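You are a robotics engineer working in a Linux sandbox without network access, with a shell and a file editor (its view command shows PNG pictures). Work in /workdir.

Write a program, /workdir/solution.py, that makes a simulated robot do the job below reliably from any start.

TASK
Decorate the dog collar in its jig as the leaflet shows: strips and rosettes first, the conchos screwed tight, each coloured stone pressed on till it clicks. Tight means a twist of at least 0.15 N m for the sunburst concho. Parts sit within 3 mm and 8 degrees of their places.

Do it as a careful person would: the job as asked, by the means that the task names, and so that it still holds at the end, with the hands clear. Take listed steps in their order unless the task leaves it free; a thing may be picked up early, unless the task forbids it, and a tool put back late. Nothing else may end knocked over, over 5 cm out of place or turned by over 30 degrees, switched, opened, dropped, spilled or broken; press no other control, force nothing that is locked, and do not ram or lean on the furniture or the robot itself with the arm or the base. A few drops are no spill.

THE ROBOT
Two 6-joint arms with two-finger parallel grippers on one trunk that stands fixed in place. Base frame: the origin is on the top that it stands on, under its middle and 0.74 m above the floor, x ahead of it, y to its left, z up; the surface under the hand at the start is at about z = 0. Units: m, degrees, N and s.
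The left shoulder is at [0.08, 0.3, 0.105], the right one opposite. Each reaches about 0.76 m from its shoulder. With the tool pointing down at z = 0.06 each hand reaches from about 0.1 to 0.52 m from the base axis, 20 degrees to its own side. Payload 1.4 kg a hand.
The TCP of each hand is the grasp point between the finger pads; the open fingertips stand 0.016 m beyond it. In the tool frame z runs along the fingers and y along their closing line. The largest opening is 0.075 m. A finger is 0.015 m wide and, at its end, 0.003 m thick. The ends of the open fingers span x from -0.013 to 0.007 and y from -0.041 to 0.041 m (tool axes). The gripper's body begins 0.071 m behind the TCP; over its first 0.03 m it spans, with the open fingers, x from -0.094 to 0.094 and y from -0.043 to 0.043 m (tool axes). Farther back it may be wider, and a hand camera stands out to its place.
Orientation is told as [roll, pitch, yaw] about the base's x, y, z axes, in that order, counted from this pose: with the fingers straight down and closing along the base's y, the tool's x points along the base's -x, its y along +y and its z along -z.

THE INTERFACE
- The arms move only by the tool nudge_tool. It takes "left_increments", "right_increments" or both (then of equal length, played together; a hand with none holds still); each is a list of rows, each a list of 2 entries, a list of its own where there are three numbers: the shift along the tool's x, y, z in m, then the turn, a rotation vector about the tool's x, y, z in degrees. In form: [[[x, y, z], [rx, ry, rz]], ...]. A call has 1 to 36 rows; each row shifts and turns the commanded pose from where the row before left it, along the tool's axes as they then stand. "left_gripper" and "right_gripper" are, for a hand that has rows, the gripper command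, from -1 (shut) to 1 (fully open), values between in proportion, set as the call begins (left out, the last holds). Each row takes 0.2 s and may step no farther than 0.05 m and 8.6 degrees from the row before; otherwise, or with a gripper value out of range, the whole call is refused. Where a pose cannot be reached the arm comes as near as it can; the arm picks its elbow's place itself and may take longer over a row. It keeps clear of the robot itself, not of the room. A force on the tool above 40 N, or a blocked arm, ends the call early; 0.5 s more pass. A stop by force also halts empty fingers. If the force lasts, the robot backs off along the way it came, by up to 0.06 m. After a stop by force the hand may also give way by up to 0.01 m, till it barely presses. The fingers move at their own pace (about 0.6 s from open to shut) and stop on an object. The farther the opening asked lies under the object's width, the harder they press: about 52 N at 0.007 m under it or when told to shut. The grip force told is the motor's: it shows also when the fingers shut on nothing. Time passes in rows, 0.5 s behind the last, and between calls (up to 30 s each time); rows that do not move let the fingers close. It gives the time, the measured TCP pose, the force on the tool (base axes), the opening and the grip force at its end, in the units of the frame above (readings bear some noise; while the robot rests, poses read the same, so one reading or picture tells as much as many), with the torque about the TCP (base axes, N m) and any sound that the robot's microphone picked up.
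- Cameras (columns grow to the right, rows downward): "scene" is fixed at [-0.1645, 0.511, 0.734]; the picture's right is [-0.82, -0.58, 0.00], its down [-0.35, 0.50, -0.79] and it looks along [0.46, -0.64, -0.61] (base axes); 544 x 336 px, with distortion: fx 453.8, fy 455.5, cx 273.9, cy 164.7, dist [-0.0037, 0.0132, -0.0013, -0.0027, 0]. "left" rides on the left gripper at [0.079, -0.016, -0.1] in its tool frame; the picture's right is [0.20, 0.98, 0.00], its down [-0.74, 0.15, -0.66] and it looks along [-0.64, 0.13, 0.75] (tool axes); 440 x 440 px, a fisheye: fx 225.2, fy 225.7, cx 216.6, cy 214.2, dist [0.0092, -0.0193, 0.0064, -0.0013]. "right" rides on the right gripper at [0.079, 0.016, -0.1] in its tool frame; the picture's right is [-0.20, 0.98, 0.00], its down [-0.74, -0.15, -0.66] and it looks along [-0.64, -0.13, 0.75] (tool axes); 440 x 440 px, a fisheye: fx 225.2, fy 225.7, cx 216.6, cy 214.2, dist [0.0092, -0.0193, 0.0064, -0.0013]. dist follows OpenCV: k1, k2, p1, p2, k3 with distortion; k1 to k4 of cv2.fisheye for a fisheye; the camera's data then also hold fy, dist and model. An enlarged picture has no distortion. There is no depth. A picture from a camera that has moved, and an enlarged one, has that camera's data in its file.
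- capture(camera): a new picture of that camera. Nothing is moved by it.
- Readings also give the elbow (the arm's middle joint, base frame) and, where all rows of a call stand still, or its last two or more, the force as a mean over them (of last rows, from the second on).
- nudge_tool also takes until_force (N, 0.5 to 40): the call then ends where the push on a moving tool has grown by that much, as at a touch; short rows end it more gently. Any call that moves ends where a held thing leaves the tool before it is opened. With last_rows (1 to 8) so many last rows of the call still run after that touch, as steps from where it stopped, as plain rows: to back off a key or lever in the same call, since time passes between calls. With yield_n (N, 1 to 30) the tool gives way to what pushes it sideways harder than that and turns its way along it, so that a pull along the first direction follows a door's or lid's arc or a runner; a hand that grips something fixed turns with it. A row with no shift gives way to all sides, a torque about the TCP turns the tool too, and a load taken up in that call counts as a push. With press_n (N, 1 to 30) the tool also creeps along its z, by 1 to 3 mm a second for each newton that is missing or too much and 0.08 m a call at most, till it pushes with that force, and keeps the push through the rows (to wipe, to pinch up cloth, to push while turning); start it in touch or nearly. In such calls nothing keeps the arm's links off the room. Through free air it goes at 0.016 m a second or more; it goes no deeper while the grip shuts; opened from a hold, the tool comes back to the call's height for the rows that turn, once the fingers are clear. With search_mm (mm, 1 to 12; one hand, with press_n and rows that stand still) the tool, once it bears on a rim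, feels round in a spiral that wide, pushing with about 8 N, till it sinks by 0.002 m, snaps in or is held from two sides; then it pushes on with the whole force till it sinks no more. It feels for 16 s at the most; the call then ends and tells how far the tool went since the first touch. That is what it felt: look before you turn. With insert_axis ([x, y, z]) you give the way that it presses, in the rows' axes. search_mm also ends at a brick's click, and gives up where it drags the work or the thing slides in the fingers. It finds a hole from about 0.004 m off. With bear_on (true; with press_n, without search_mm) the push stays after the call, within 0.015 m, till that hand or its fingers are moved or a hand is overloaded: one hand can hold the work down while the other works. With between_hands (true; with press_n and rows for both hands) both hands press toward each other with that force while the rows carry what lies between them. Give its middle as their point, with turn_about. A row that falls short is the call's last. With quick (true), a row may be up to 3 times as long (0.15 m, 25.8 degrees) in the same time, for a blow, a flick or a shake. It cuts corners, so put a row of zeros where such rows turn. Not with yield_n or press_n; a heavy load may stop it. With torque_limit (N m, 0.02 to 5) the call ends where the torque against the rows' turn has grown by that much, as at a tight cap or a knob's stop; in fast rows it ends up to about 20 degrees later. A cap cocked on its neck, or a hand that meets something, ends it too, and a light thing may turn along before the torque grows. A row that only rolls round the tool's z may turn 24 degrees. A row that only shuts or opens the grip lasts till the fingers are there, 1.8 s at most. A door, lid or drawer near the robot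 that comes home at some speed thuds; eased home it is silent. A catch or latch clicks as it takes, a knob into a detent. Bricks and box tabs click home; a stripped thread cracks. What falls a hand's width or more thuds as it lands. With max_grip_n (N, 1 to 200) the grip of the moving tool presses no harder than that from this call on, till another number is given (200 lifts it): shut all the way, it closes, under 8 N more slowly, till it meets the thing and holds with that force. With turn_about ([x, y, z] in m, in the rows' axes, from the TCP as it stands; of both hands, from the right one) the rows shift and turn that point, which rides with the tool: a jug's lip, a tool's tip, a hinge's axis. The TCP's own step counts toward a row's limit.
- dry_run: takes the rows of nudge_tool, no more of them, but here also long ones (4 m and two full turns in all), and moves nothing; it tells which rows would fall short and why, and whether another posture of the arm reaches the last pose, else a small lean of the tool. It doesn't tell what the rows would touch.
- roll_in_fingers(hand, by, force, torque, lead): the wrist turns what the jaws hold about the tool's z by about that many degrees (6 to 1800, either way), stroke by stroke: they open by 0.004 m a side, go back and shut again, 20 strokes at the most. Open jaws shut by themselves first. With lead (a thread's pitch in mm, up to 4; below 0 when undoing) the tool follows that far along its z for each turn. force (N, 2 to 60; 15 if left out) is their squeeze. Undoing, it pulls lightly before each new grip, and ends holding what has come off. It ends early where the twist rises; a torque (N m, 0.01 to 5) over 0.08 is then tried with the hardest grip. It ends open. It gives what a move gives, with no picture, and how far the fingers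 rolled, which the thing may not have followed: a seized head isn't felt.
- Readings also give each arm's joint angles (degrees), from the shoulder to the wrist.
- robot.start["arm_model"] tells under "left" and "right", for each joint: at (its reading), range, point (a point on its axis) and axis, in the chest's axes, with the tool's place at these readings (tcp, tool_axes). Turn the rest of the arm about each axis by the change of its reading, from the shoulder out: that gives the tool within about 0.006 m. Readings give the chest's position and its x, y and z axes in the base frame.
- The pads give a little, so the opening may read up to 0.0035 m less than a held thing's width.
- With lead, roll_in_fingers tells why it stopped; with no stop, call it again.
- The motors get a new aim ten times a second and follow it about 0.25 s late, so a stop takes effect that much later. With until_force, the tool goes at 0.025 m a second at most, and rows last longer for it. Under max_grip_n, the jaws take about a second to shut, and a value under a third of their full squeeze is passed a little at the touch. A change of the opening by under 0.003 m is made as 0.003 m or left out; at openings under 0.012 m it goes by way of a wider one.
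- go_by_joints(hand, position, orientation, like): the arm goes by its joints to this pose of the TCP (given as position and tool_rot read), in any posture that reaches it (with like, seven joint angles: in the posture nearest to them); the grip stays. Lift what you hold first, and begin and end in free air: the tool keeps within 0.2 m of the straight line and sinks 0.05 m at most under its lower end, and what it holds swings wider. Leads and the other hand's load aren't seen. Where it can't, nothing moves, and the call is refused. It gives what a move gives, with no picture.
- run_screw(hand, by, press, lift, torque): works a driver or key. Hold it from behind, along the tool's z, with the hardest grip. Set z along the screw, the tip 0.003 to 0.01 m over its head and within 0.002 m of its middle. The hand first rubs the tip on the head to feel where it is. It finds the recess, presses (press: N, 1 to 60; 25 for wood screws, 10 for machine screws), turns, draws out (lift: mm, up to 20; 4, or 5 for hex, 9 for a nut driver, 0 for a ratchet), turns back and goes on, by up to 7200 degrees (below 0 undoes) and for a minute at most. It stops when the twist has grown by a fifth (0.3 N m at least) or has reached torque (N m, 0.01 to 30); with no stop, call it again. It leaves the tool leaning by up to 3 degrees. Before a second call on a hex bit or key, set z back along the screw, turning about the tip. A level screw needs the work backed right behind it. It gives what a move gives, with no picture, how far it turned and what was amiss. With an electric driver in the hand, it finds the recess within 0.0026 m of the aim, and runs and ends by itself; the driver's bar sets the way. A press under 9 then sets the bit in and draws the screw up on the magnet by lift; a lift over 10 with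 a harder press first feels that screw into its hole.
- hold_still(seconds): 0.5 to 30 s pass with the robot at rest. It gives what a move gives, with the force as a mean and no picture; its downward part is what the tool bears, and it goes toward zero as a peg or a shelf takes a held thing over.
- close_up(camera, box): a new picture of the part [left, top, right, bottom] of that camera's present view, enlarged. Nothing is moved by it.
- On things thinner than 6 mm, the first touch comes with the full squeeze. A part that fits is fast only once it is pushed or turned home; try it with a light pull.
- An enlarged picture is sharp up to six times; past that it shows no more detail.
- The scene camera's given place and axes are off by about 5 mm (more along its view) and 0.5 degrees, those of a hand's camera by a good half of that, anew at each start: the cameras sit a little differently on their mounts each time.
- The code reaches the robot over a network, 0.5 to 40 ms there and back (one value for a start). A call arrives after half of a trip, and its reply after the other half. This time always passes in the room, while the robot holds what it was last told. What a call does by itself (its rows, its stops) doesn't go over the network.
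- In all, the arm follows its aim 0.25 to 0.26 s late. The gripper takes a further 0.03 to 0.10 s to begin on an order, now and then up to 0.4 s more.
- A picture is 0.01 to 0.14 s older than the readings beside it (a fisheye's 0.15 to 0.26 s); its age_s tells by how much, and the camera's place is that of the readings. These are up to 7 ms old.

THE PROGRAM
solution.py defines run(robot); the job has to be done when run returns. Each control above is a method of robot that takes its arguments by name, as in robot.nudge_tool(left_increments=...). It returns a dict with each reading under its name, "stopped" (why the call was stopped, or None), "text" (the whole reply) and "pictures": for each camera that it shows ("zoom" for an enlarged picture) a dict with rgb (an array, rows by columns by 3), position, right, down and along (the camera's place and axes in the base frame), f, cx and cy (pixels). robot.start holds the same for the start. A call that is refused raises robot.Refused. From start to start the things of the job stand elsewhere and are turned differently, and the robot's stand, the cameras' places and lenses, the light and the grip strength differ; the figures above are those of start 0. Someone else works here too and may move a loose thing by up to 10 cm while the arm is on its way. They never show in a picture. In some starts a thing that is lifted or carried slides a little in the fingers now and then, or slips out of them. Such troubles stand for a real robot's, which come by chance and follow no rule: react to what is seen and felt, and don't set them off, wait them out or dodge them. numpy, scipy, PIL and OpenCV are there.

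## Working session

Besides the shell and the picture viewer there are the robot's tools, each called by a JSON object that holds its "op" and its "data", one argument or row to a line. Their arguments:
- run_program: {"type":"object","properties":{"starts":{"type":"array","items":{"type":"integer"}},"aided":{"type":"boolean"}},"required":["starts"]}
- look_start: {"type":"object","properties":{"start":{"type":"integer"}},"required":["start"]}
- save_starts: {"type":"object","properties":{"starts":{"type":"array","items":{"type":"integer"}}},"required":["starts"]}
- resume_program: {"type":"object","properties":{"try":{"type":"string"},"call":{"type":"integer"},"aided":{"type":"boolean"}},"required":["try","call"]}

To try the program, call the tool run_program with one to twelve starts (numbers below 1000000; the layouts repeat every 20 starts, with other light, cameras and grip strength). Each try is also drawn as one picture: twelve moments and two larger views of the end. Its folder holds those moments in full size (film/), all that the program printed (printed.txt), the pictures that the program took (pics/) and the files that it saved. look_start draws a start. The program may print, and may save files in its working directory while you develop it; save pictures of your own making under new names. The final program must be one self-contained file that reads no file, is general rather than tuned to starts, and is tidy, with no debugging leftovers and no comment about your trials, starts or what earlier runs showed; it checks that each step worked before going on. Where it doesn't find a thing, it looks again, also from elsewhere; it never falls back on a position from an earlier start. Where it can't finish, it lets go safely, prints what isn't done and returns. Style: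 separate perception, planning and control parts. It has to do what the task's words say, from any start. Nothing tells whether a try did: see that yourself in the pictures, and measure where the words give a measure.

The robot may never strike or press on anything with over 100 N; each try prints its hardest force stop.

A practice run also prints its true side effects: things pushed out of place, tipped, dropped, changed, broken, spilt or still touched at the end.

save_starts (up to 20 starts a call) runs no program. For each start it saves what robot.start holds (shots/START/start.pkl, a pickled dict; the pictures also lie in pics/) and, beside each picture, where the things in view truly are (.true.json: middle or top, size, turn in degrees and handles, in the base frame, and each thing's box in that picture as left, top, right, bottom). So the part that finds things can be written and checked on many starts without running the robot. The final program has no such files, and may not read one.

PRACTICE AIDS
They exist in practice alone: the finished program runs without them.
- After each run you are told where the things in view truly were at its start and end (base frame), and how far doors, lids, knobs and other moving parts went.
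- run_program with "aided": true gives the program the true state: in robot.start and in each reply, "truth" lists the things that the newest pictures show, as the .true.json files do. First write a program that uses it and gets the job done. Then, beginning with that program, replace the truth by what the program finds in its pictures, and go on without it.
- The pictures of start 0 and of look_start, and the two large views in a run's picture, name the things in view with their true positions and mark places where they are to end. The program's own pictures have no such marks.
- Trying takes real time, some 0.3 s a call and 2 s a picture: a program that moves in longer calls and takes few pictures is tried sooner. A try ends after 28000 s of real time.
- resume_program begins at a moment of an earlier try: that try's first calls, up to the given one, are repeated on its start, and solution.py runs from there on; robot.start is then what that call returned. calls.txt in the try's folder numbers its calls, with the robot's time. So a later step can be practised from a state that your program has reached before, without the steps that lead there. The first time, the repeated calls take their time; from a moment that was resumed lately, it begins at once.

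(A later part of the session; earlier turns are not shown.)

{"op": "run_program", "data": {
  "starts": [80,62,63,65,66,68,49,72,53,74,55,79],
  "aided": true
}}

```text
start 80: the program ran to its end; ended at 2210 s after 979 calls; force stops 0; side effects: none; picture: runs/023_start80/film.png
truly, at the start (base frame, m): leather overlay strip middle [0.34, 0.042, 0.018], turned -87.0 degrees; leather overlay strip middle [0.346, -0.282, 0.018], turned -90.0 degrees; leather rosette middle [0.275, -0.025, 0.018], turned -90.0 degrees; leather rosette middle [0.275, -0.315, 0.018], turned -90.0 degrees; leather rosette middle [0.275, 0.095, 0.018], turned -90.0 degrees; sunburst concho middle [0.257, 0.239, 0.005], turned 98.0 degrees; sunburst concho middle [0.235, -0.425, 0.005], turned -144.0 degrees; sunburst concho middle [0.255, -0.162, 0.013], turned 159.0 degrees; stone stud middle [0.309, -0.374, 0.006], turned -79.0 degrees; stone stud middle [0.384, -0.301, 0.006], turned -111.0 degrees; stone stud middle [0.285, -0.231, 0.014], turned -171.0 degrees; stone stud middle [0.398, -0.194, 0.006], turned -45.0 degrees; stone stud middle [0.39, -0.012, 0.006], turned 142.0 degrees; stone stud middle [0.315, 0.143, 0.01], turned 160.0 degrees; knurled pommel nut middle [0.315, 0.305, 0.011], turned 90.0 degrees; steel butt ring middle [0.32, 0.38, 0.005], turned -90.0 degrees
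truly, at the end (base frame, m): leather overlay strip middle [0.19, -0.229, 0.015], turned -90.0 degrees; leather overlay strip middle [0.191, 0.027, 0.015], turned -90.0 degrees; leather rosette middle [0.19, -0.046, 0.015], turned -90.0 degrees; leather rosette middle [0.191, -0.1, 0.015], turned -89.0 degrees; leather rosette middle [0.191, -0.155, 0.015], turned -136.0 degrees; sunburst concho middle [0.191, -0.101, 0.022], turned -94.0 degrees; sunburst concho middle [0.191, -0.155, 0.022], turned 0.0 degrees; sunburst concho middle [0.191, -0.047, 0.022], turned -15.0 degrees; stone stud middle [0.191, 0.059, 0.023], turned -79.0 degrees; stone stud middle [0.191, 0.027, 0.023], turned -111.0 degrees; stone stud middle [0.191, -0.005, 0.023], turned -173.0 degrees; stone stud middle [0.19, -0.197, 0.023], turned -38.0 degrees; stone stud middle [0.39, -0.012, 0.006], turned 142.0 degrees; stone stud middle [0.315, 0.143, 0.01], turned 160.0 degrees; leather handle ring middle [0.24, 0.325, 0.007], turned -90.0 degrees; leather handle ring middle [0.25, 0.395, 0.007], turned -90.0 degrees
Giving up: the white stone -96 mm from the middle couldn't be fitted.
Not done: the white stone -96 mm from the middle; the red stone -128 mm from the middle; the blue stone -160 mm from the middle
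calls 979 sim 2210.3 real 3197

start 62: the program ran to its end; ended at 2187 s after 940 calls; force stops 0; side effects: none; picture: runs/023_start62/film.png
truly, at the start (base frame, m): leather overlay strip middle [0.383, 0.051, 0.014], turned -82.0 degrees; leather overlay strip middle [0.379, -0.234, 0.018], turned -83.0 degrees; leather rosette middle [0.325, 0.025, 0.018], turned -90.0 degrees; leather rosette middle [0.325, -0.265, 0.018], turned -90.0 degrees; leather rosette middle [0.325, 0.145, 0.018], turned -90.0 degrees; sunburst concho middle [0.333, 0.258, 0.005], turned -148.0 degrees; sunburst concho middle [0.341, -0.075, 0.013], turned -30.0 degrees; sunburst concho middle [0.336, -0.14, 0.013], turned -87.0 degrees; stone stud middle [0.289, -0.219, 0.006], turned 2.0 degrees; stone stud middle [0.36, -0.031, 0.014], turned -167.0 degrees; stone stud middle [0.453, 0.016, 0.006], turned -134.0 degrees; stone stud middle [0.46, 0.156, 0.006], turned 47.0 degrees; stone stud middle [0.445, -0.225, 0.006], turned -60.0 degrees; stone stud middle [0.344, -0.339, 0.006], turned 151.0 degrees; knurled pommel nut middle [0.365, 0.355, 0.011], turned 90.0 degrees; leather handle ring middle [0.29, 0.375, 0.007], turned -90.0 degrees
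truly, at the end (base frame, m): leather overlay strip middle [0.239, -0.177, 0.015], turned -90.0 degrees; leather overlay strip middle [0.24, 0.079, 0.015], turned -90.0 degrees; leather rosette middle [0.239, -0.103, 0.015], turned -13.0 degrees; leather rosette middle [0.239, -0.049, 0.015], turned -91.0 degrees; leather rosette middle [0.24, 0.005, 0.015], turned -135.0 degrees; sunburst concho middle [0.239, -0.103, 0.022], turned -121.0 degrees; sunburst concho middle [0.239, -0.049, 0.022], turned 68.0 degrees; sunburst concho middle [0.239, 0.005, 0.022], turned 48.0 degrees; stone stud middle [0.239, -0.209, 0.023], turned 2.0 degrees; stone stud middle [0.239, 0.079, 0.023], turned -166.0 degrees; stone stud middle [0.239, -0.145, 0.023], turned -162.0 degrees; stone stud middle [0.239, 0.047, 0.023], turned 33.0 degrees; stone stud middle [0.239, -0.177, 0.023], turned -61.0 degrees; stone stud middle [0.239, 0.111, 0.023], turned 151.0 degrees; leather handle ring middle [0.22, 0.385, 0.007], turned -90.0 degrees; knurled pommel nut middle [0.365, 0.355, 0.011], turned 90.0 degrees
The collar is decorated.
calls 940 sim 2187.1 real 2989

start 63: the program ran to its end; ended at 1992 s after 862 calls; force stops 0; side effects: none; picture: runs/023_start63/film.png
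truly, at the start (base frame, m): leather overlay strip middle [0.334, 0.009, 0.018], turned -89.0 degrees; leather overlay strip middle [0.337, -0.335, 0.018], turned -82.0 degrees; leather rosette middle [0.275, -0.075, 0.018], turned -90.0 degrees; leather rosette middle [0.275, -0.365, 0.018], turned -90.0 degrees; leather rosette middle [0.275, 0.045, 0.018], turned -90.0 degrees; sunburst concho middle [0.395, -0.036, 0.005], turned -111.0 degrees; sunburst concho middle [0.306, -0.461, 0.005], turned 116.0 degrees; sunburst concho middle [0.381, -0.226, 0.005], turned 68.0 degrees; stone stud middle [0.134, -0.032, 0.006], turned -23.0 degrees; stone stud middle [0.306, -0.134, 0.014], turned 160.0 degrees; stone stud middle [0.266, -0.234, 0.014], turned -159.0 degrees; stone stud middle [0.412, 0.076, 0.006], turned 159.0 degrees; stone stud middle [0.303, -0.249, 0.014], turned 28.0 degrees; stone stud middle [0.398, -0.097, 0.006], turned 107.0 degrees; knurled pommel nut middle [0.315, 0.255, 0.011], turned 90.0 degrees; steel butt ring middle [0.32, 0.33, 0.005], turned -90.0 degrees
truly, at the end (base frame, m): leather overlay strip middle [0.19, -0.022, 0.015], turned -90.0 degrees; leather overlay strip middle [0.191, -0.278, 0.015], turned -90.0 degrees; leather rosette middle [0.19, -0.096, 0.015], turned -1.0 degrees; leather rosette middle [0.19, -0.15, 0.015], turned -135.0 degrees; leather rosette middle [0.19, -0.204, 0.015], turned -90.0 degrees; sunburst concho middle [0.19, -0.203, 0.022], turned 173.0 degrees; sunburst concho middle [0.19, -0.149, 0.022], turned -163.0 degrees; sunburst concho middle [0.19, -0.095, 0.022], turned -130.0 degrees; stone stud middle [0.19, 0.011, 0.023], turned -22.0 degrees; stone stud middle [0.19, -0.021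, 0.023], turned 159.0 degrees; stone stud middle [0.19, -0.053, 0.023], turned -157.0 degrees; stone stud middle [0.19, -0.245, 0.023], turned 162.0 degrees; stone stud middle [0.19, -0.277, 0.023], turned 29.0 degrees; stone stud middle [0.191, -0.309, 0.023], turned 107.0 degrees; dog collar middle [0.19, -0.162, 0.015], turned -90.0 degrees; collar leaflet middle [0.535, -0.232, 0.133], turned -89.0 degrees
The collar is decorated.
calls 862 sim 1992.2 real 2775

start 65: the program ran to its end; ended at 2938 s after 1234 calls; force stops 0; side effects: none; picture: runs/023_start65/film.png
truly, at the start (base frame, m): leather overlay strip middle [0.335, -0.035, 0.018], turned -90.0 degrees; leather overlay strip middle [0.325, -0.384, 0.018], turned -85.0 degrees; leather rosette middle [0.275, -0.125, 0.018], turned -90.0 degrees; leather rosette middle [0.275, -0.415, 0.018], turned -90.0 degrees; leather rosette middle [0.275, -0.005, 0.018], turned -90.0 degrees; sunburst concho middle [0.318, -0.18, 0.013], turned 116.0 degrees; sunburst concho middle [0.248, -0.473, 0.005], turned -84.0 degrees; sunburst concho middle [0.406, -0.281, 0.005], turned 155.0 degrees; stone stud middle [0.281, -0.233, 0.014], turned -134.0 degrees; stone stud middle [0.369, -0.206, 0.01], turned 28.0 degrees; stone stud middle [0.406, -0.215, 0.006], turned -4.0 degrees; stone stud middle [0.241, -0.245, 0.006], turned -144.0 degrees; stone stud middle [0.413, -0.113, 0.006], turned -177.0 degrees; stone stud middle [0.357, -0.485, 0.006], turned 59.0 degrees; steel butt ring middle [0.32, 0.28, 0.005], turned -90.0 degrees; knurled pommel nut middle [0.315, 0.205, 0.011], turned 90.0 degrees
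truly, at the end (base frame, m): leather overlay strip middle [0.189, -0.329, 0.015], turned -90.0 degrees; leather overlay strip middle [0.19, -0.072, 0.015], turned -90.0 degrees; leather rosette middle [0.189, -0.147, 0.015], turned 180.0 degrees; leather rosette middle [0.189, -0.2, 0.015], turned -68.0 degrees; leather rosette middle [0.189, -0.255, 0.015], turned -90.0 degrees; sunburst concho middle [0.189, -0.146, 0.022], turned -53.0 degrees; sunburst concho middle [0.189, -0.254, 0.022], turned -166.0 degrees; sunburst concho middle [0.189, -0.2, 0.022], turned 101.0 degrees; stone stud middle [0.189, -0.04, 0.023], turned -119.0 degrees; stone stud middle [0.369, -0.206, 0.01], turned 28.0 degrees; stone stud middle [0.189, -0.104, 0.023], turned 15.0 degrees; stone stud middle [0.241, -0.245, 0.006], turned -144.0 degrees; stone stud middle [0.189, -0.072, 0.023], turned -163.0 degrees; stone stud middle [0.357, -0.485, 0.006], turned 59.0 degrees; leather handle ring middle [0.25, 0.295, 0.007], turned -90.0 degrees; leather handle ring middle [0.24, 0.225, 0.007], turned -90.0 degrees
Giving up: the white stone +96 mm from the middle couldn't be fitted.
Not done: the white stone +96 mm from the middle; the white stone -96 mm from the middle; the red stone -128 mm from the middle; the blue stone -160 mm from the middle
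calls 1234 sim 2937.6 real 4136

start 66: the program ran to its end; ended at 4136 s after 1373 calls; force stops 0; side effects: none; picture: runs/023_start66/film.png
truly, at the start (base frame, m): leather overlay strip middle [0.375, 0.209, 0.018], turned -86.0 degrees; leather overlay strip middle [0.357, -0.07, 0.01], turned -99.0 degrees; leather rosette middle [0.325, 0.125, 0.018], turned -90.0 degrees; leather rosette middle [0.325, -0.165, 0.018], turned -90.0 degrees; leather rosette middle [0.325, 0.245, 0.018], turned -90.0 degrees; sunburst concho middle [0.431, 0.223, 0.005], turned -69.0 degrees; sunburst concho middle [0.292, -0.091, 0.01], turned 27.0 degrees; sunburst concho middle [0.359, -0.235, 0.005], turned -131.0 degrees; stone stud middle [0.433, -0.09, 0.006], turned 35.0 degrees; stone stud middle [0.395, 0.038, 0.014], turned -136.0 degrees; stone stud middle [0.284, 0.079, 0.006], turned -84.0 degrees; stone stud middle [0.408, -0.281, 0.006], turned -11.0 degrees; stone stud middle [0.376, 0.096, 0.014], turned -102.0 degrees; stone stud middle [0.452, -0.026, 0.006], turned 7.0 degrees; knurled pommel nut middle [0.365, 0.455, 0.011], turned 90.0 degrees; leather handle ring middle [0.29, 0.475, 0.007], turned -90.0 degrees
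truly, at the end (base frame, m): leather overlay strip middle [0.239, 0.177, 0.015], turned -90.0 degrees; leather overlay strip middle [0.239, -0.08, 0.015], turned -90.0 degrees; leather rosette middle [0.239, 0.103, 0.015], turned -75.0 degrees; leather rosette middle [0.239, 0.048, 0.015], turned -69.0 degrees; leather rosette middle [0.24, -0.005, 0.015], turned -111.0 degrees; sunburst concho middle [0.239, -0.005, 0.022], turned 27.0 degrees; sunburst concho middle [0.239, 0.049, 0.022], turned -167.0 degrees; sunburst concho middle [0.239, 0.103, 0.022], turned 27.0 degrees; stone stud middle [0.433, -0.09, 0.006], turned 35.0 degrees; stone stud middle [0.395, 0.038, 0.014], turned -136.0 degrees; stone stud middle [0.284, 0.079, 0.006], turned -84.0 degrees; stone stud middle [0.239, 0.145, 0.023], turned -24.0 degrees; stone stud middle [0.239, 0.177, 0.023], turned -103.0 degrees; stone stud middle [0.239, 0.209, 0.023], turned 6.0 degrees; leather handle ring middle [0.29, 0.475, 0.007], turned -90.0 degrees; leather handle ring middle [0.22, 0.485, 0.007], turned -90.0 degrees
Giving up: the white stone -96 mm from the middle couldn't be fitted.
Not done: the white stone -96 mm from the middle; the red stone -128 mm from the middle; the blue stone -160 mm from the middle
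calls 1373 sim 4136.3 real 5725

start 68: the program ran to its end; ended at 2220 s after 928 calls; force stops 0; side effects: none; picture: runs/023_start68/film.png
truly, at the start (base frame, m): leather overlay strip middle [0.337, 0.062, 0.018], turned -86.0 degrees; leather overlay strip middle [0.337, -0.283, 0.018], turned -87.0 degrees; leather rosette middle [0.275, -0.025, 0.018], turned -90.0 degrees; leather rosette middle [0.275, -0.315, 0.018], turned -90.0 degrees; leather rosette middle [0.275, 0.095, 0.018], turned -90.0 degrees; sunburst concho middle [0.137, 0.187, 0.005], turned -102.0 degrees; sunburst concho middle [0.398, -0.281, 0.005], turned 53.0 degrees; sunburst concho middle [0.295, -0.43, 0.005], turned -9.0 degrees; stone stud middle [0.407, -0.067, 0.006], turned 59.0 degrees; stone stud middle [0.392, -0.126, 0.006], turned -86.0 degrees; stone stud middle [0.296, -0.188, 0.014], turned 171.0 degrees; stone stud middle [0.315, -0.11, 0.014], turned -177.0 degrees; stone stud middle [0.404, 0.016, 0.006], turned -138.0 degrees; stone stud middle [0.236, -0.118, 0.006], turned 113.0 degrees; knurled pommel nut middle [0.315, 0.305, 0.011], turned 90.0 degrees; steel butt ring middle [0.32, 0.38, 0.005], turned -90.0 degrees
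truly, at the end (base frame, m): leather overlay strip middle [0.191, 0.029, 0.015], turned -90.0 degrees; leather overlay strip middle [0.191, -0.228, 0.015], turned -90.0 degrees; leather rosette middle [0.191, -0.046, 0.015], turned -1.0 degrees; leather rosette middle [0.19, -0.1, 0.015], turned -90.0 degrees; leather rosette middle [0.191, -0.154, 0.015], turned -134.0 degrees; sunburst concho middle [0.191, -0.046, 0.022], turned -78.0 degrees; sunburst concho middle [0.191, -0.154, 0.022], turned 139.0 degrees; sunburst concho middle [0.191, -0.1, 0.022], turned 151.0 degrees; stone stud middle [0.191, -0.26, 0.023], turned 60.0 degrees; stone stud middle [0.191, 0.028, 0.023], turned -85.0 degrees; stone stud middle [0.191, -0.196, 0.023], turned -175.0 degrees; stone stud middle [0.191, -0.004, 0.023], turned -176.0 degrees; stone stud middle [0.191, -0.228, 0.024], turned -128.0 degrees; stone stud middle [0.191, 0.06, 0.023], turned 109.0 degrees; leather handle ring middle [0.24, 0.325, 0.007], turned -90.0 degrees; knurled pommel nut middle [0.315, 0.305, 0.011], turned 90.0 degrees
Giving up: the blue stone -160 mm from the middle couldn't be fitted.
Not done: the blue stone -160 mm from the middle
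calls 928 sim 2220.4 real 3100

start 49: the program ran to its end; ended at 1942 s after 831 calls; force stops 0; side effects: none; picture: runs/023_start49/film.png
truly, at the start (base frame, m): leather overlay strip middle [0.384, -0.008, 0.017], turned -87.0 degrees; leather overlay strip middle [0.386, -0.281, 0.015], turned -92.0 degrees; leather rosette middle [0.325, -0.075, 0.018], turned -90.0 degrees; leather rosette middle [0.325, -0.365, 0.018], turned -90.0 degrees; leather rosette middle [0.325, 0.045, 0.018], turned -90.0 degrees; sunburst concho middle [0.404, -0.099, 0.013], turned -105.0 degrees; sunburst concho middle [0.452, -0.209, 0.005], turned 85.0 degrees; sunburst concho middle [0.303, -0.167, 0.013], turned -136.0 degrees; stone stud middle [0.174, -0.145, 0.006], turned -178.0 degrees; stone stud middle [0.347, -0.252, 0.014], turned -11.0 degrees; stone stud middle [0.446, -0.296, 0.006], turned -23.0 degrees; stone stud middle [0.193, -0.448, 0.006], turned -27.0 degrees; stone stud middle [0.429, -0.441, 0.006], turned -71.0 degrees; stone stud middle [0.368, -0.145, 0.014], turned -163.0 degrees; knurled pommel nut middle [0.365, 0.255, 0.011], turned 90.0 degrees; steel butt ring middle [0.37, 0.33, 0.005], turned -90.0 degrees
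truly, at the end (base frame, m): leather overlay strip middle [0.239, -0.279, 0.015], turned -90.0 degrees; leather overlay strip middle [0.239, -0.022, 0.015], turned -91.0 degrees; leather rosette middle [0.24, -0.097, 0.015], turned -135.0 degrees; leather rosette middle [0.239, -0.151, 0.015], turned -91.0 degrees; leather rosette middle [0.239, -0.205, 0.015], turned -90.0 degrees; sunburst concho middle [0.239, -0.15, 0.022], turned -1.0 degrees; sunburst concho middle [0.239, -0.204, 0.022], turned 137.0 degrees; sunburst concho middle [0.239, -0.096, 0.022], turned 26.0 degrees; stone stud middle [0.239, 0.01, 0.023], turned -178.0 degrees; stone stud middle [0.239, -0.022, 0.023], turned -12.0 degrees; stone stud middle [0.239, -0.246, 0.023], turned -25.0 degrees; stone stud middle [0.239, -0.054, 0.023], turned -27.0 degrees; stone stud middle [0.239, -0.278, 0.023], turned -70.0 degrees; stone stud middle [0.239, -0.31, 0.023], turned -163.0 degrees; leather handle ring middle [0.22, 0.285, 0.007], turned -90.0 degrees; leather handle ring middle [0.29, 0.275, 0.007], turned -90.0 degrees
The collar is decorated.
calls 831 sim 1942.1 real 2550

start 72: the program ran to its end; ended at 1915 s after 880 calls; force stops 0; side effects: none; picture: runs/023_start72/film.png
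truly, at the start (base frame, m): leather overlay strip middle [0.381, 0.141, 0.017], turned -93.0 degrees; leather overlay strip middle [0.38, -0.13, 0.015], turned -93.0 degrees; leather rosette middle [0.325, 0.075, 0.018], turned -90.0 degrees; leather rosette middle [0.325, -0.215, 0.018], turned -90.0 degrees; leather rosette middle [0.325, 0.195, 0.018], turned -90.0 degrees; sunburst concho middle [0.306, 0.275, 0.005], turned -4.0 degrees; sunburst concho middle [0.337, -0.025, 0.013], turned -113.0 degrees; sunburst concho middle [0.324, -0.107, 0.013], turned -84.0 degrees; stone stud middle [0.438, 0.072, 0.006], turned 9.0 degrees; stone stud middle [0.371, 0.306, 0.006], turned -36.0 degrees; stone stud middle [0.31, -0.351, 0.006], turned 124.0 degrees; stone stud middle [0.439, -0.119, 0.006], turned 81.0 degrees; stone stud middle [0.43, -0.015, 0.006], turned 49.0 degrees; stone stud middle [0.188, -0.322, 0.006], turned -121.0 degrees; knurled pommel nut middle [0.365, 0.405, 0.011], turned 90.0 degrees; leather handle ring middle [0.29, 0.425, 0.007], turned -90.0 degrees
truly, at the end (base frame, m): leather overlay strip middle [0.24, 0.128, 0.015], turned -90.0 degrees; leather overlay strip middle [0.24, -0.128, 0.015], turned -90.0 degrees; leather rosette middle [0.239, 0.054, 0.015], turned -46.0 degrees; leather rosette middle [0.239, 0.0, 0.015], turned -89.0 degrees; leather rosette middle [0.24, -0.054, 0.015], turned -42.0 degrees; sunburst concho middle [0.239, 0.054, 0.022], turned 15.0 degrees; sunburst concho middle [0.239, -0.054, 0.022], turned -33.0 degrees; sunburst concho middle [0.239, 0.0, 0.022], turned 41.0 degrees; stone stud middle [0.239, -0.16, 0.023], turned 12.0 degrees; stone stud middle [0.239, 0.128, 0.023], turned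 -36.0 degrees; stone stud middle [0.239, 0.096, 0.023], turned 124.0 degrees; stone stud middle [0.239, -0.096, 0.023], turned 78.0 degrees; stone stud middle [0.239, -0.128, 0.023], turned 50.0 degrees; stone stud middle [0.239, 0.16, 0.023], turned -106.0 degrees; leather handle ring middle [0.29, 0.425, 0.007], turned -90.0 degrees; leather handle ring middle [0.22, 0.435, 0.007], turned -90.0 degrees
The collar is decorated.
calls 880 sim 1915.4 real 2633

start 53: the program ran to its end; ended at 1884 s after 805 calls; force stops 0; side effects: none; picture: runs/023_start53/film.png
truly, at the start (base frame, m): leather overlay strip middle [0.339, 0.157, 0.018], turned -93.0 degrees; leather overlay strip middle [0.339, -0.187, 0.018], turned -84.0 degrees; leather rosette middle [0.275, 0.075, 0.018], turned -90.0 degrees; leather rosette middle [0.275, -0.215, 0.018], turned -90.0 degrees; leather rosette middle [0.275, 0.195, 0.018], turned -90.0 degrees; sunburst concho middle [0.326, 0.304, 0.005], turned -75.0 degrees; sunburst concho middle [0.398, -0.156, 0.005], turned -14.0 degrees; sunburst concho middle [0.247, -0.044, 0.012], turned -47.0 degrees; stone stud middle [0.391, 0.166, 0.006], turned 57.0 degrees; stone stud middle [0.268, 0.289, 0.006], turned 144.0 degrees; stone stud middle [0.409, 0.042, 0.006], turned -10.0 degrees; stone stud middle [0.238, 0.143, 0.006], turned 21.0 degrees; stone stud middle [0.4, -0.27, 0.006], turned 126.0 degrees; stone stud middle [0.303, -0.092, 0.014], turned -70.0 degrees; knurled pommel nut middle [0.315, 0.405, 0.011], turned 90.0 degrees; steel butt ring middle [0.32, 0.48, 0.005], turned -90.0 degrees
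truly, at the end (base frame, m): leather overlay strip middle [0.189, 0.128, 0.015], turned -90.0 degrees; leather overlay strip middle [0.189, -0.128, 0.015], turned -90.0 degrees; leather rosette middle [0.189, -0.054, 0.015], turned -46.0 degrees; leather rosette middle [0.189, 0.0, 0.015], turned -90.0 degrees; leather rosette middle [0.19, 0.054, 0.015], turned -113.0 degrees; sunburst concho middle [0.189, 0.054, 0.022], turned -31.0 degrees; sunburst concho middle [0.189, -0.054, 0.022], turned 150.0 degrees; sunburst concho middle [0.189, 0.0, 0.022], turned -1.0 degrees; stone stud middle [0.189, 0.16, 0.023], turned 56.0 degrees; stone stud middle [0.189, 0.128, 0.023], turned 143.0 degrees; stone stud middle [0.189, -0.096, 0.023], turned -9.0 degrees; stone stud middle [0.189, 0.096, 0.023], turned 20.0 degrees; stone stud middle [0.189, -0.128, 0.023], turned 140.0 degrees; stone stud middle [0.189, -0.16, 0.023], turned -69.0 degrees; knurled pommel nut middle [0.315, 0.405, 0.011], turned 90.0 degrees; leather handle ring middle [0.24, 0.425, 0.007], turned -90.0 degrees
The collar is decorated.
calls 804 sim 1883.7 real 2561

start 74: the program ran to its end; ended at 2260 s after 892 calls; force stops 0; side effects: none; picture: runs/023_start74/film.png
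truly, at the start (base frame, m): leather overlay strip middle [0.385, 0.115, 0.018], turned -90.0 degrees; leather overlay strip middle [0.349, -0.149, 0.01], turned -84.0 degrees; leather rosette middle [0.325, 0.025, 0.018], turned -90.0 degrees; leather rosette middle [0.325, -0.265, 0.018], turned -90.0 degrees; leather rosette middle [0.325, 0.145, 0.018], turned -90.0 degrees; sunburst concho middle [0.334, -0.318, 0.009], turned -118.0 degrees; sunburst concho middle [0.436, -0.208, 0.005], turned 48.0 degrees; stone stud middle [0.405, -0.389, 0.006], turned -86.0 degrees; stone stud middle [0.286, -0.185, 0.006], turned -161.0 degrees; stone stud middle [0.447, -0.117, 0.006], turned -177.0 degrees; stone stud middle [0.442, -0.013, 0.006], turned 130.0 degrees; stone stud middle [0.462, 0.08, 0.006], turned -101.0 degrees; stone stud middle [0.405, 0.193, 0.01], turned 123.0 degrees; knurled pommel nut middle [0.365, 0.355, 0.011], turned 90.0 degrees; leather handle ring middle [0.29, 0.375, 0.007], turned -90.0 degrees; steel butt ring middle [0.37, 0.43, 0.005], turned -90.0 degrees
truly, at the end (base frame, m): leather overlay strip middle [0.239, 0.077, 0.015], turned -90.0 degrees; leather overlay strip middle [0.239, -0.179, 0.015], turned -90.0 degrees; leather rosette middle [0.24, -0.105, 0.015], turned -137.0 degrees; leather rosette middle [0.24, -0.051, 0.015], turned -91.0 degrees; leather rosette middle [0.24, 0.003, 0.015], turned -46.0 degrees; sunburst concho middle [0.24, 0.003, 0.022], turned -88.0 degrees; sunburst concho middle [0.24, -0.105, 0.022], turned -60.0 degrees; sunburst concho middle [0.24, -0.051, 0.022], turned -152.0 degrees; stone stud middle [0.24, 0.109, 0.023], turned -86.0 degrees; stone stud middle [0.24, -0.179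, 0.023], turned -158.0 degrees; stone stud middle [0.239, 0.045, 0.023], turned -178.0 degrees; stone stud middle [0.24, -0.147, 0.023], turned 130.0 degrees; stone stud middle [0.24, 0.077, 0.023], turned -91.0 degrees; stone stud middle [0.322, 0.07, 0.014], turned 149.0 degrees; leather handle ring middle [0.29, 0.375, 0.007], turned -90.0 degrees; leather handle ring middle [0.22, 0.385, 0.007], turned -90.0 degrees
Giving up: the blue stone -160 mm from the middle couldn't be fitted.
Not done: the blue stone -160 mm from the middle
calls 892 sim 2260.0 real 2983

start 55: the program ran to its end; ended at 2193 s after 925 calls; force stops 0; side effects: none; picture: runs/023_start55/film.png
truly, at the start (base frame, m): leather overlay strip middle [0.375, 0.214, 0.018], turned -91.0 degrees; leather overlay strip middle [0.381, -0.129, 0.018], turned -90.0 degrees; leather rosette middle [0.325, 0.125, 0.018], turned -90.0 degrees; leather rosette middle [0.325, -0.165, 0.018], turned -90.0 degrees; leather rosette middle [0.325, 0.245, 0.018], turned -90.0 degrees; sunburst concho middle [0.28, 0.351, 0.005], turned 31.0 degrees; sunburst concho middle [0.314, -0.058, 0.013], turned -127.0 degrees; sunburst concho middle [0.163, -0.213, 0.005], turned 45.0 degrees; stone stud middle [0.404, -0.026, 0.014], turned -50.0 degrees; stone stud middle [0.461, -0.094, 0.006], turned 18.0 degrees; stone stud middle [0.369, -0.213, 0.01], turned -149.0 degrees; stone stud middle [0.459, -0.026, 0.006], turned -59.0 degrees; stone stud middle [0.465, 0.075, 0.006], turned 99.0 degrees; stone stud middle [0.458, -0.188, 0.006], turned 5.0 degrees; knurled pommel nut middle [0.365, 0.455, 0.011], turned 90.0 degrees; leather handle ring middle [0.29, 0.475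, 0.007], turned -90.0 degrees
truly, at the end (base frame, m): leather overlay strip middle [0.239, 0.177, 0.015], turned -90.0 degrees; leather overlay strip middle [0.239, -0.078, 0.015], turned -90.0 degrees; leather rosette middle [0.24, 0.103, 0.015], turned -48.0 degrees; leather rosette middle [0.239, 0.049, 0.015], turned -19.0 degrees; leather rosette middle [0.239, -0.005, 0.015], turned -89.0 degrees; sunburst concho middle [0.239, -0.005, 0.022], turned 29.0 degrees; sunburst concho middle [0.239, 0.049, 0.022], turned 15.0 degrees; sunburst concho middle [0.239, 0.103, 0.022], turned 91.0 degrees; stone stud middle [0.239, 0.209, 0.023], turned -49.0 degrees; stone stud middle [0.24, -0.079, 0.023], turned 35.0 degrees; stone stud middle [0.239, -0.047, 0.023], turned -95.0 degrees; stone stud middle [0.239, 0.145, 0.023], turned -31.0 degrees; stone stud middle [0.239, 0.177, 0.023], turned 96.0 degrees; stone stud middle [0.239, -0.111, 0.023], turned 4.0 degrees; leather handle ring middle [0.29, 0.475, 0.007], turned -90.0 degrees; leather handle ring middle [0.22, 0.485, 0.007], turned -90.0 degrees
The collar is decorated.
calls 925 sim 2192.6 real 3068

start 79: the program ran to its end; ended at 3533 s after 1730 calls; force stops 0; side effects: none; picture: runs/023_start79/film.png
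truly, at the start (base frame, m): leather overlay strip middle [0.385, 0.015, 0.018], turned -90.0 degrees; leather overlay strip middle [0.375, -0.28, 0.015], turned -94.0 degrees; leather rosette middle [0.325, -0.075, 0.018], turned -90.0 degrees; leather rosette middle [0.325, -0.365, 0.018], turned -90.0 degrees; leather rosette middle [0.325, 0.045, 0.018], turned -90.0 degrees; sunburst concho middle [0.296, 0.159, 0.005], turned 105.0 degrees; sunburst concho middle [0.457, -0.33, 0.005], turned 109.0 degrees; sunburst concho middle [0.301, -0.187, 0.013], turned -120.0 degrees; stone stud middle [0.494, -0.407, 0.006], turned 44.0 degrees; stone stud middle [0.431, -0.126, 0.006], turned 59.0 degrees; stone stud middle [0.328, -0.446, 0.006], turned 23.0 degrees; stone stud middle [0.466, -0.176, 0.006], turned -98.0 degrees; stone stud middle [0.409, 0.109, 0.006], turned 106.0 degrees; stone stud middle [0.46, -0.074, 0.006], turned -168.0 degrees; knurled pommel nut middle [0.365, 0.255, 0.011], turned 90.0 degrees; steel butt ring middle [0.37, 0.33, 0.005], turned -90.0 degrees
truly, at the end (base frame, m): leather overlay strip middle [0.239, -0.279, 0.015], turned -90.0 degrees; leather overlay strip middle [0.241, -0.023, 0.015], turned -90.0 degrees; leather rosette middle [0.24, -0.097, 0.015], turned -90.0 degrees; leather rosette middle [0.24, -0.15, 0.015], turned 2.0 degrees; leather rosette middle [0.24, -0.204, 0.015], turned -89.0 degrees; sunburst concho middle [0.24, -0.15, 0.022], turned 109.0 degrees; sunburst concho middle [0.24, -0.204, 0.022], turned 173.0 degrees; sunburst concho middle [0.24, -0.096, 0.022], turned 0.0 degrees; stone stud middle [0.24, -0.31, 0.023], turned 45.0 degrees; stone stud middle [0.24, -0.022, 0.023],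 turned 59.0 degrees; stone stud middle [0.24, -0.054, 0.023], turned 22.0 degrees; stone stud middle [0.24, -0.246, 0.023], turned -100.0 degrees; stone stud middle [0.24, -0.278, 0.023], turned 106.0 degrees; stone stud middle [0.24, 0.01, 0.023], turned -169.0 degrees; tapered brass ferrule middle [0.225, 0.355, 0.008], turned -90.0 degrees; leather handle ring middle [0.22, 0.285, 0.007], turned -90.0 degrees
The collar is decorated.
calls 1730 sim 3533.0 real 4722
```

```bash
cd /workdir; ls runs | tail -15; wc -l src/*; cat src/g_job.py
```

```text
021_start80
021_start81
022_start80
023_start49
023_start53
023_start55
023_start62
023_start63
023_start65
023_start66
023_start68
023_start72
023_start74
023_start79
023_start80
   223 src/a_base.py
   442 src/b_shapes.py
   357 src/c_picture.py
   392 src/d_parts.py
   350 src/e_plan.py
   223 src/f_hand.py
   382 src/g_job.py
  2369 total


class Job:
    """Does the leaflet's steps in their order, one hand at a time."""

    PASSES, STROKES = 14, 30
    SQUEEZE = {"strip": 15, "rosette": 15, "concho": 25, "stone": 200}
    # Where, in millimetres along the tool's x and y, a hole tries for its pin in turn.
    DIPS = ((0, 0), (0, 0), (0.9, 0), (-0.9, 0), (0, 0.8), (0, -0.8), (1.7, 0), (-1.7, 0))
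    # The twist, as it reads with the wrist's friction, that tells of a concho's bearing on
    # its rosette, and the twist that it is tightened to.
    SNUG, TIGHT = 0.13, 0.33

    def __init__(self, robot):
        self.robot, self.seats = robot, leaflet_steps()
        bench = self.find_bench()
        self.hands = [Hand(robot, name, bench) for name in HANDS]
        self.scene = Scene(nearest_x=0.112 - bench[0, 3])
        self.planner = Planner(self.scene, self.hands)
        self.hand, self.rounds, self.doubted = self.hands[0], 0, None

    def find_bench(self):
        for attempt in range(4):
            reply = self.robot.capture(camera="scene") if attempt else self.robot.start
            picture = Picture(reply["pictures"]["scene"])
            bench, score = find_bench(Look([picture], picture.stated_pose))
            if score > 0.25:
                return bench
        raise Hopeless("the jig isn't in view")

    # ---- moving and looking

    def go(self, hand, tool):
        """Takes the hand to the pose, after the other one has made way."""
        if self.hand is not hand:
            self.go(self.hand, self.planner.parking(self.hand))
        self.hand = hand
        route = self.planner.route(hand, tool)
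        if route is None:
            raise Trouble(f"the {hand.name} hand has no way to its goal")
        hand.travel(*route)

    def look(self, close_up=None):
        return self.hand.look(self.scene.landmarks, close_up)

    def take_in(self, look, sure=None):
        self.scene.update(look, partial(self.hand.enlarge, look), sure)

    def survey(self):
        """Shows each hand's camera the bench and its own fingers, and finds the parts."""
        views = list(self.planner.views(0))
        for hand in self.hands:
            with suppress(Trouble, self.robot.Refused):
                hand.jump(shifted(hand.tool, [-0.03, 0, 0]))
            fingers = []
            for view in [view for owner, view in views if owner is hand]:
                with suppress(Trouble):
                    self.go(hand, view)
                look = self.look()
                if len(fingers) < 3:
                    fingers.append(hand.finger_pictures())
                if look.fit:
                    self.take_in(look)
            mount = fit_mount(fingers, hand.opening, hand.model.mount)
            if mount is not None:
                hand.model.mount = mount
            self.look()

    def search(self, seat):
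        """Looks over the table till a part for the seat is found; gives a grasp at it."""
        for _ in range(3):
            self.rounds += 1
            views = list(self.planner.views(self.rounds))
            while views:
                hand, view = views.pop(int(np.argmin([np.linalg.norm(
                    view[:2, 3] - self.hand.tool[:2, 3]) + (hand is not self.hand) for hand, view in views])))
                self.go(hand, view)
                self.take_in(self.look())
                grasp = self.planner.grasp(seat)
                if grasp:
                    return grasp
        raise Hopeless(f"no {seat.shape.colour} {seat.shape.name} was found within reach")

    # ---- taking a part and putting it down

    def approach(self, seat):
        """Brings a hand over a part for the seat that it sees there; gives the grasp."""
        seen = None
        for _ in range(8):
            grasp = self.planner.grasp(seat) or self.search(seat)
            hover = shifted(grasp.tool, 0.025 * UP)
            step = difference(hover, grasp.hand.tool)
            if (grasp.part is seen and grasp.hand is self.hand and np.linalg.norm(step[:2]) < 0.015
                    and np.linalg.norm(step[3:]) < 35 * DEG):
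                return grasp
            self.go(grasp.hand, hover)
            self.hand.set_opening(grasp.opening)
            look = self.look(grasp.part.close_up)
            seen = grasp.part if self.scene.refresh(look, grasp.part) else None
            self.take_in(look, seen)
        raise Trouble(f"no {seat.shape.name} stayed in sight")

    def take(self, grasp):
        """Shuts the fingers on the part, which they hover over."""
        hand, part = grasp.hand, grasp.part
        part.misses.append((hand.name, grasp.tool[:3, :3]))
        if abs(hand.opening - grasp.opening) > 2 * MM:
            hand.set_opening(grasp.opening)
        tips = apply(grasp.tool, Gripper.skin(grasp.opening))[:, 2].min()
        hand.settle(shifted(grasp.tool, (min(part.solid.top - tips, 14 * MM) + 3 * MM) * UP))
        before = part.frame
        if not self.scene.refresh(self.look(part.close_up), part):
            raise Trouble(f"the {part.shape.name} is no longer under the hand")
        change = difference(part.frame, before)
        if np.linalg.norm(change[:3]) > 4 * MM or angle_between(part.frame[:3, 2], before[:3, 2]) > 0.2:
            raise Trouble(f"the {part.shape.name} doesn't lie as it seemed to")
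        tool = grasp.tool if part.shape.name == "strip" else shifted(
            before @ inverse(grasp.grip), part.middle - Part(part.shape, before).middle)
        short = hand.lower(shifted(tool, -0.3 * MM * UP))
        if short > part.shape.WAIST + 1 * MM:
            raise Trouble(f"the fingers didn't get down beside the {part.shape.name}")
        hand.shut(self.SQUEEZE[part.shape.name])
        if not hand.has(part.shape):
            raise Trouble(f"the fingers missed the {part.shape.name}")
        part.misses.pop()
        self.scene.loose.remove(part)
        # The pads draw the part in a little; fingers that stayed short stand on its floor.
        drawn = shifted(part.frame, max(1 * MM, short - 1 * MM) * UP)
        hand.held = between_pads(Part(part.shape, inverse(hand.tool) @ drawn, part.misses))

    def check_held(self, look):
        """Finds the part in the fingers anew, as it may have slid."""
        hand = self.hand
        held = hand.has(hand.held.shape) and find_held(
            Look(look.pictures, hand.model.mount, hand.blockers()), hand.held)
        if not held:
            raise Trouble(f"the {hand.held.shape.name} isn't in the fingers as it was")
        hand.held.frame = held.frame

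    def let_go(self, shape):
        """Opens the fingers a little wider than the part, and lifts them clear of it."""
        self.hand.held = None
        self.hand.set_opening(max(2 * shape.RADIUS + Planner.SPARE, self.hand.opening))
        self.hand.rise(0.027)

    def put_down(self, seat):
        """Sets the held part on a free place from which it can be taken for the seat."""
        hand = self.hand
        tool = self.planner.resting_place(hand, seat)
        if tool is None:
            raise Trouble(f"there is no free place for the {hand.held.shape.name}")
        floor = (Part(hand.held.shape, tool @ hand.held.frame)).solid.corners[:, 2].min()
        self.go(hand, shifted(tool, 0.015 * UP))
        look = self.look(hand.carried.close_up)
        with suppress(Trouble):
            self.check_held(look)
        lowest = Part(hand.held.shape, tool @ hand.held.frame).solid.corners[:, 2].min()
        hand.lower(shifted(tool, (floor - lowest - 0.3 * MM) * UP))
        part = hand.carried
        self.scene.loose.append(part)
        self.let_go(part.shape)
        look = self.look(part.close_up)
        self.take_in(look, part if self.scene.refresh(look, part) else None)

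    # ---- setting a part on its seat

    def sight(self, seat):
        """Finds the collar and the held part anew; gives the look and the part's place on it."""
        part = self.hand.carried
        look = self.look((part.middle - 5 * MM * UP, max(part.shape.SPAN + 8 * MM, 0.033)))
        self.check_held(look)
        self.scene.find_collar(look, seat.y)
        return look, apply(inverse(self.scene.collar_pose), self.hand.carried.frame[:3, 3])

    def held_yaw(self, seat):
        """The yaw of the held part on the seat: a strip's is that of the pins."""
        yaw = yaw_of(inverse(self.scene.seated(seat).frame) @ self.hand.carried.frame)
        return yaw - wrapped(yaw, np.pi) if seat.shape.name == "strip" else yaw

    def holding(self, seat, height):
        return self.planner.holding(self.hand.held.frame, seat, self.held_yaw(seat), height)

    def thread(self, seat, yaw):
        """Lowers the held part onto the seat's pin."""
        hand = self.hand
        self.go(hand, self.planner.holding(hand.held.frame, seat, yaw, seat.entry + 0.015))
        look, _ = self.sight(seat)
        if seat.base and not self.scene.find_on(look, seat.base):
            self.doubted = seat.base
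            raise Trouble(f"{seat.base} isn't seen in its place")
        other = self.scene.find_on(look, seat) if seat.shape.name in ("concho", "stone") else None
        if other:
            self.scene.note(other)
            raise Trouble(f"a {seat.shape.name} is on the pin already")
        depth = seat.threaded + (-1.2 if seat.base else 0.3) * MM
        for aside in self.DIPS:
            hand.settle(self.holding(seat, seat.entry + 2.5 * MM))
            self.sight(seat)
            hand.glide(self.holding(seat, depth) @ pose(np.r_[aside, 0] * MM))
            _, place = self.sight(seat)
            if np.hypot(place[0], place[1] - seat.y) < 2 * MM and place[2] < (seat.threaded + seat.entry) / 2:
                return
            hand.glide(shifted(hand.tool, (seat.entry + 2.5 * MM - place[2]) * UP))
        raise Trouble(f"the {seat.shape.name} didn't find its pin")

    def snap(self, seat):
        """Presses the held stone home; tells whether it clicked."""
        hand = self.hand
        hand.glide(self.holding(seat, seat.height))
        hand.press((15, 22, 30), lambda: "snap" in hand.heard)
        return "snap" in hand.heard

    def stroke(self, seat, height, snug):
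        """Turns the held concho clockwise as far as the wrist goes; gives the twist reached.

        The nearer its height is to the seat's, the more often the twist is read.
        """
        hand, grip = self.hand, self.hand.held.frame
        sweep = self.planner.sweep(hand, grip, seat)
        if sweep is None:
            return 0.0
        middle = (sweep[0] + sweep[1]) / 2
        yaw, twist, firm = middle + wrapped(self.held_yaw(seat) - middle), 0.0, False
        stride = (120 if height > seat.height + 0.9 * MM else 15) * DEG
        while yaw > sweep[1] + 1 * DEG and twist < self.TIGHT:
            if snug and not firm:
                hand.shut(200)
                firm = True
            step = min(yaw - sweep[1], 4 * DEG if snug else stride)
            turns = np.linspace(yaw, yaw - step, max(4, int(step / (5 * DEG)) + 2))
            hand.follow([self.planner.holding(grip, seat, turn, height - 0.7 * MM) for turn in turns])
            yaw, twist = yaw - step, hand.twist
            snug = twist > self.SNUG
        hand.play([hand.joints] * 2)
        return twist

    def regrip(self, seat, yaw):
        """Lets go of the concho on its post and takes it again at that yaw; gives its height."""
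        hand, grip = self.hand, self.planner.usual_grip(seat.shape)
        hand.held = None
        hand.set_opening(2 * seat.shape.RADIUS + 10 * MM)
        start = self.planner.holding(grip, seat, yaw, seat.height)
        back = wrapped(tool_yaw(hand.tool) - tool_yaw(start) + 2.5) - 2.5
        clear = hand.tool[2, 3] - start[2, 3] + seat.height + 1.5 * MM
        hand.follow([self.planner.holding(grip, seat, yaw + turn, clear)
                     for turn in np.linspace(back, 0, int(abs(back) / (7 * DEG)) + 3)])
        part = self.inspect(seat)
        if part is None:
            raise Trouble("the concho isn't seen on its post")
        height = apply(inverse(self.scene.collar_pose), part.frame[:3, 3])[2]
        hand.settle(self.planner.holding(grip, seat, yaw, height), tries=1)
        hand.shut(self.SQUEEZE["concho"])
        if not hand.has(seat.shape):
            raise Trouble("the fingers missed the concho on its post")
        hand.held = Part(seat.shape, grip)
        return height

    def screw(self, seat):
        """Screws the held concho down, stroke by stroke; tells whether it came tight."""
        sweep = self.planner.sweep(self.hand, self.planner.usual_grip(seat.shape), seat)
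        height = apply(inverse(self.scene.collar_pose), self.hand.carried.frame[:3, 3])[2]
        height, twist = min(height, seat.height + 2 * MM), 0.0
        for _ in range(self.STROKES if sweep else 0):
            twist = self.stroke(seat, height, twist > self.SNUG)
            if twist >= self.TIGHT:
                return True
            height = self.regrip(seat, sweep[0])
        return False

    def inspect(self, seat):
        """Looks at the seat; gives the part that is on its pin, or None."""
        look = self.look((self.scene.seated(seat).middle, max(seat.shape.SPAN + 10 * MM, 0.033)))
        self.scene.find_collar(look, seat.y)
        return self.scene.find_on(look, seat)

    def fasten(self, seat):
        """Takes the part that is held on its pin home, lets go, and checks that it sits."""
        name, misses = seat.shape.name, self.hand.held.misses
        fast = seat.base is None
        with suppress(Trouble, self.robot.Refused):
            fast = fast or (self.screw(seat) if name == "concho" else self.snap(seat))
        self.let_go(seat.shape)
        part = self.inspect(seat)
        low = part and (inverse(self.scene.seated(seat).frame) @ part.frame)[2, 3] < 1.5 * MM
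        if fast and (low or name == "stone"):
            self.scene.filled.append(seat)
        else:
            self.scene.note(Part(seat.shape, (part or self.scene.seated(seat)).frame, misses))
            raise Trouble(f"{seat} doesn't sit yet")

    # ---- the whole

    def work_on(self, seat):
        """Takes a part for the seat and either fastens it there or sets it down more handily."""
        grasp = self.approach(seat)
        hand, part = grasp.hand, grasp.part
        self.take(grasp)
        hand.heard = ""
        if not (seat.base and self.scene.is_on(part, seat)):
            hand.rise(0.021)
            suits = part.shape.colour == seat.shape.colour
            yaw = self.planner.seating(hand, seat) if suits else None
            if yaw is None:
                return self.put_down(seat)
            self.thread(seat, yaw)
        return self.fasten(seat)

    def recover(self, seat):
        """Frees the hand after a trouble, and looks at what has become of things."""
        hand = self.hand
        hand.play([hand.aim] * 5)
        if hand.held and not hand.has(hand.held.shape):
            hand.held = None
        if not hand.held:
            hand.set_opening(max(hand.opening + 5 * MM, 0.02))
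        if hand.tool[2, 3] < Planner.CRUISE:
            hand.rise(0.027)
        clear = self.planner.reachable(hand, shifted(hand.tool, 5 * MM * UP))
        with suppress(Trouble, self.robot.Refused):
            hand.jump(hand.tool if clear is None else clear)
        if hand.held:
            self.put_down(seat)
        else:
            self.take_in(self.look())
        if self.doubted:
            self.verify(self.doubted)

    def verify(self, seat):
        """Looks at a filled seat with empty fingers, and reopens it if its part is gone."""
        above = self.planner.holding(np.eye(4), seat, 0.0, 0.06)[:3, 3]
        for aside in (0.0, 0.015, -0.015):
            view = self.planner.reachable(self.hand, pose(above + [0.02, aside, 0], self.hand.tool[:3, :3]))
            if view is not None:
                self.go(self.hand, view)
                if self.inspect(seat):
                    self.doubted = None
                    return
        self.doubted = None
        self.scene.filled.remove(seat)

    @property
    def open_seats(self):
        return [seat for seat in self.seats if seat not in self.scene.filled]

    def work(self):
        """Fills the seats in their order, with a limited number of passes for each."""
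        passes, troubled = dict.fromkeys(self.seats, 0), False
        self.survey()
        while self.open_seats:
            seat = self.open_seats[0]
            passes[seat] += 1
            if passes[seat] > self.PASSES:
                raise Hopeless(f"{seat} couldn't be fitted")
            try:
                if troubled:
                    self.recover(seat)
                troubled = False
                self.work_on(self.open_seats[0])
            except (Trouble, self.robot.Refused) as trouble:
                print(f"{seat}: {trouble}; trying again")
                troubled = True

    def wind_up(self):
        """Sets down what is still held, and takes the hand clear of the bench."""
        if self.open_seats:
            with suppress(Trouble, self.robot.Refused):
                self.recover(self.open_seats[0])
        with suppress(Trouble, self.robot.Refused):
            self.go(self.hand, self.planner.parking(self.hand))


def run(robot):
    job = None
    try:
        job = Job(robot)
        job.work()
    except Hopeless as reason:
        print(f"Giving up: {reason}.")
    if job:
        job.wind_up()
    undone = job.open_seats if job else leaflet_steps()
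    print("Not done: " + "; ".join(map(str, undone)) if undone else "The collar is decorated.")
```

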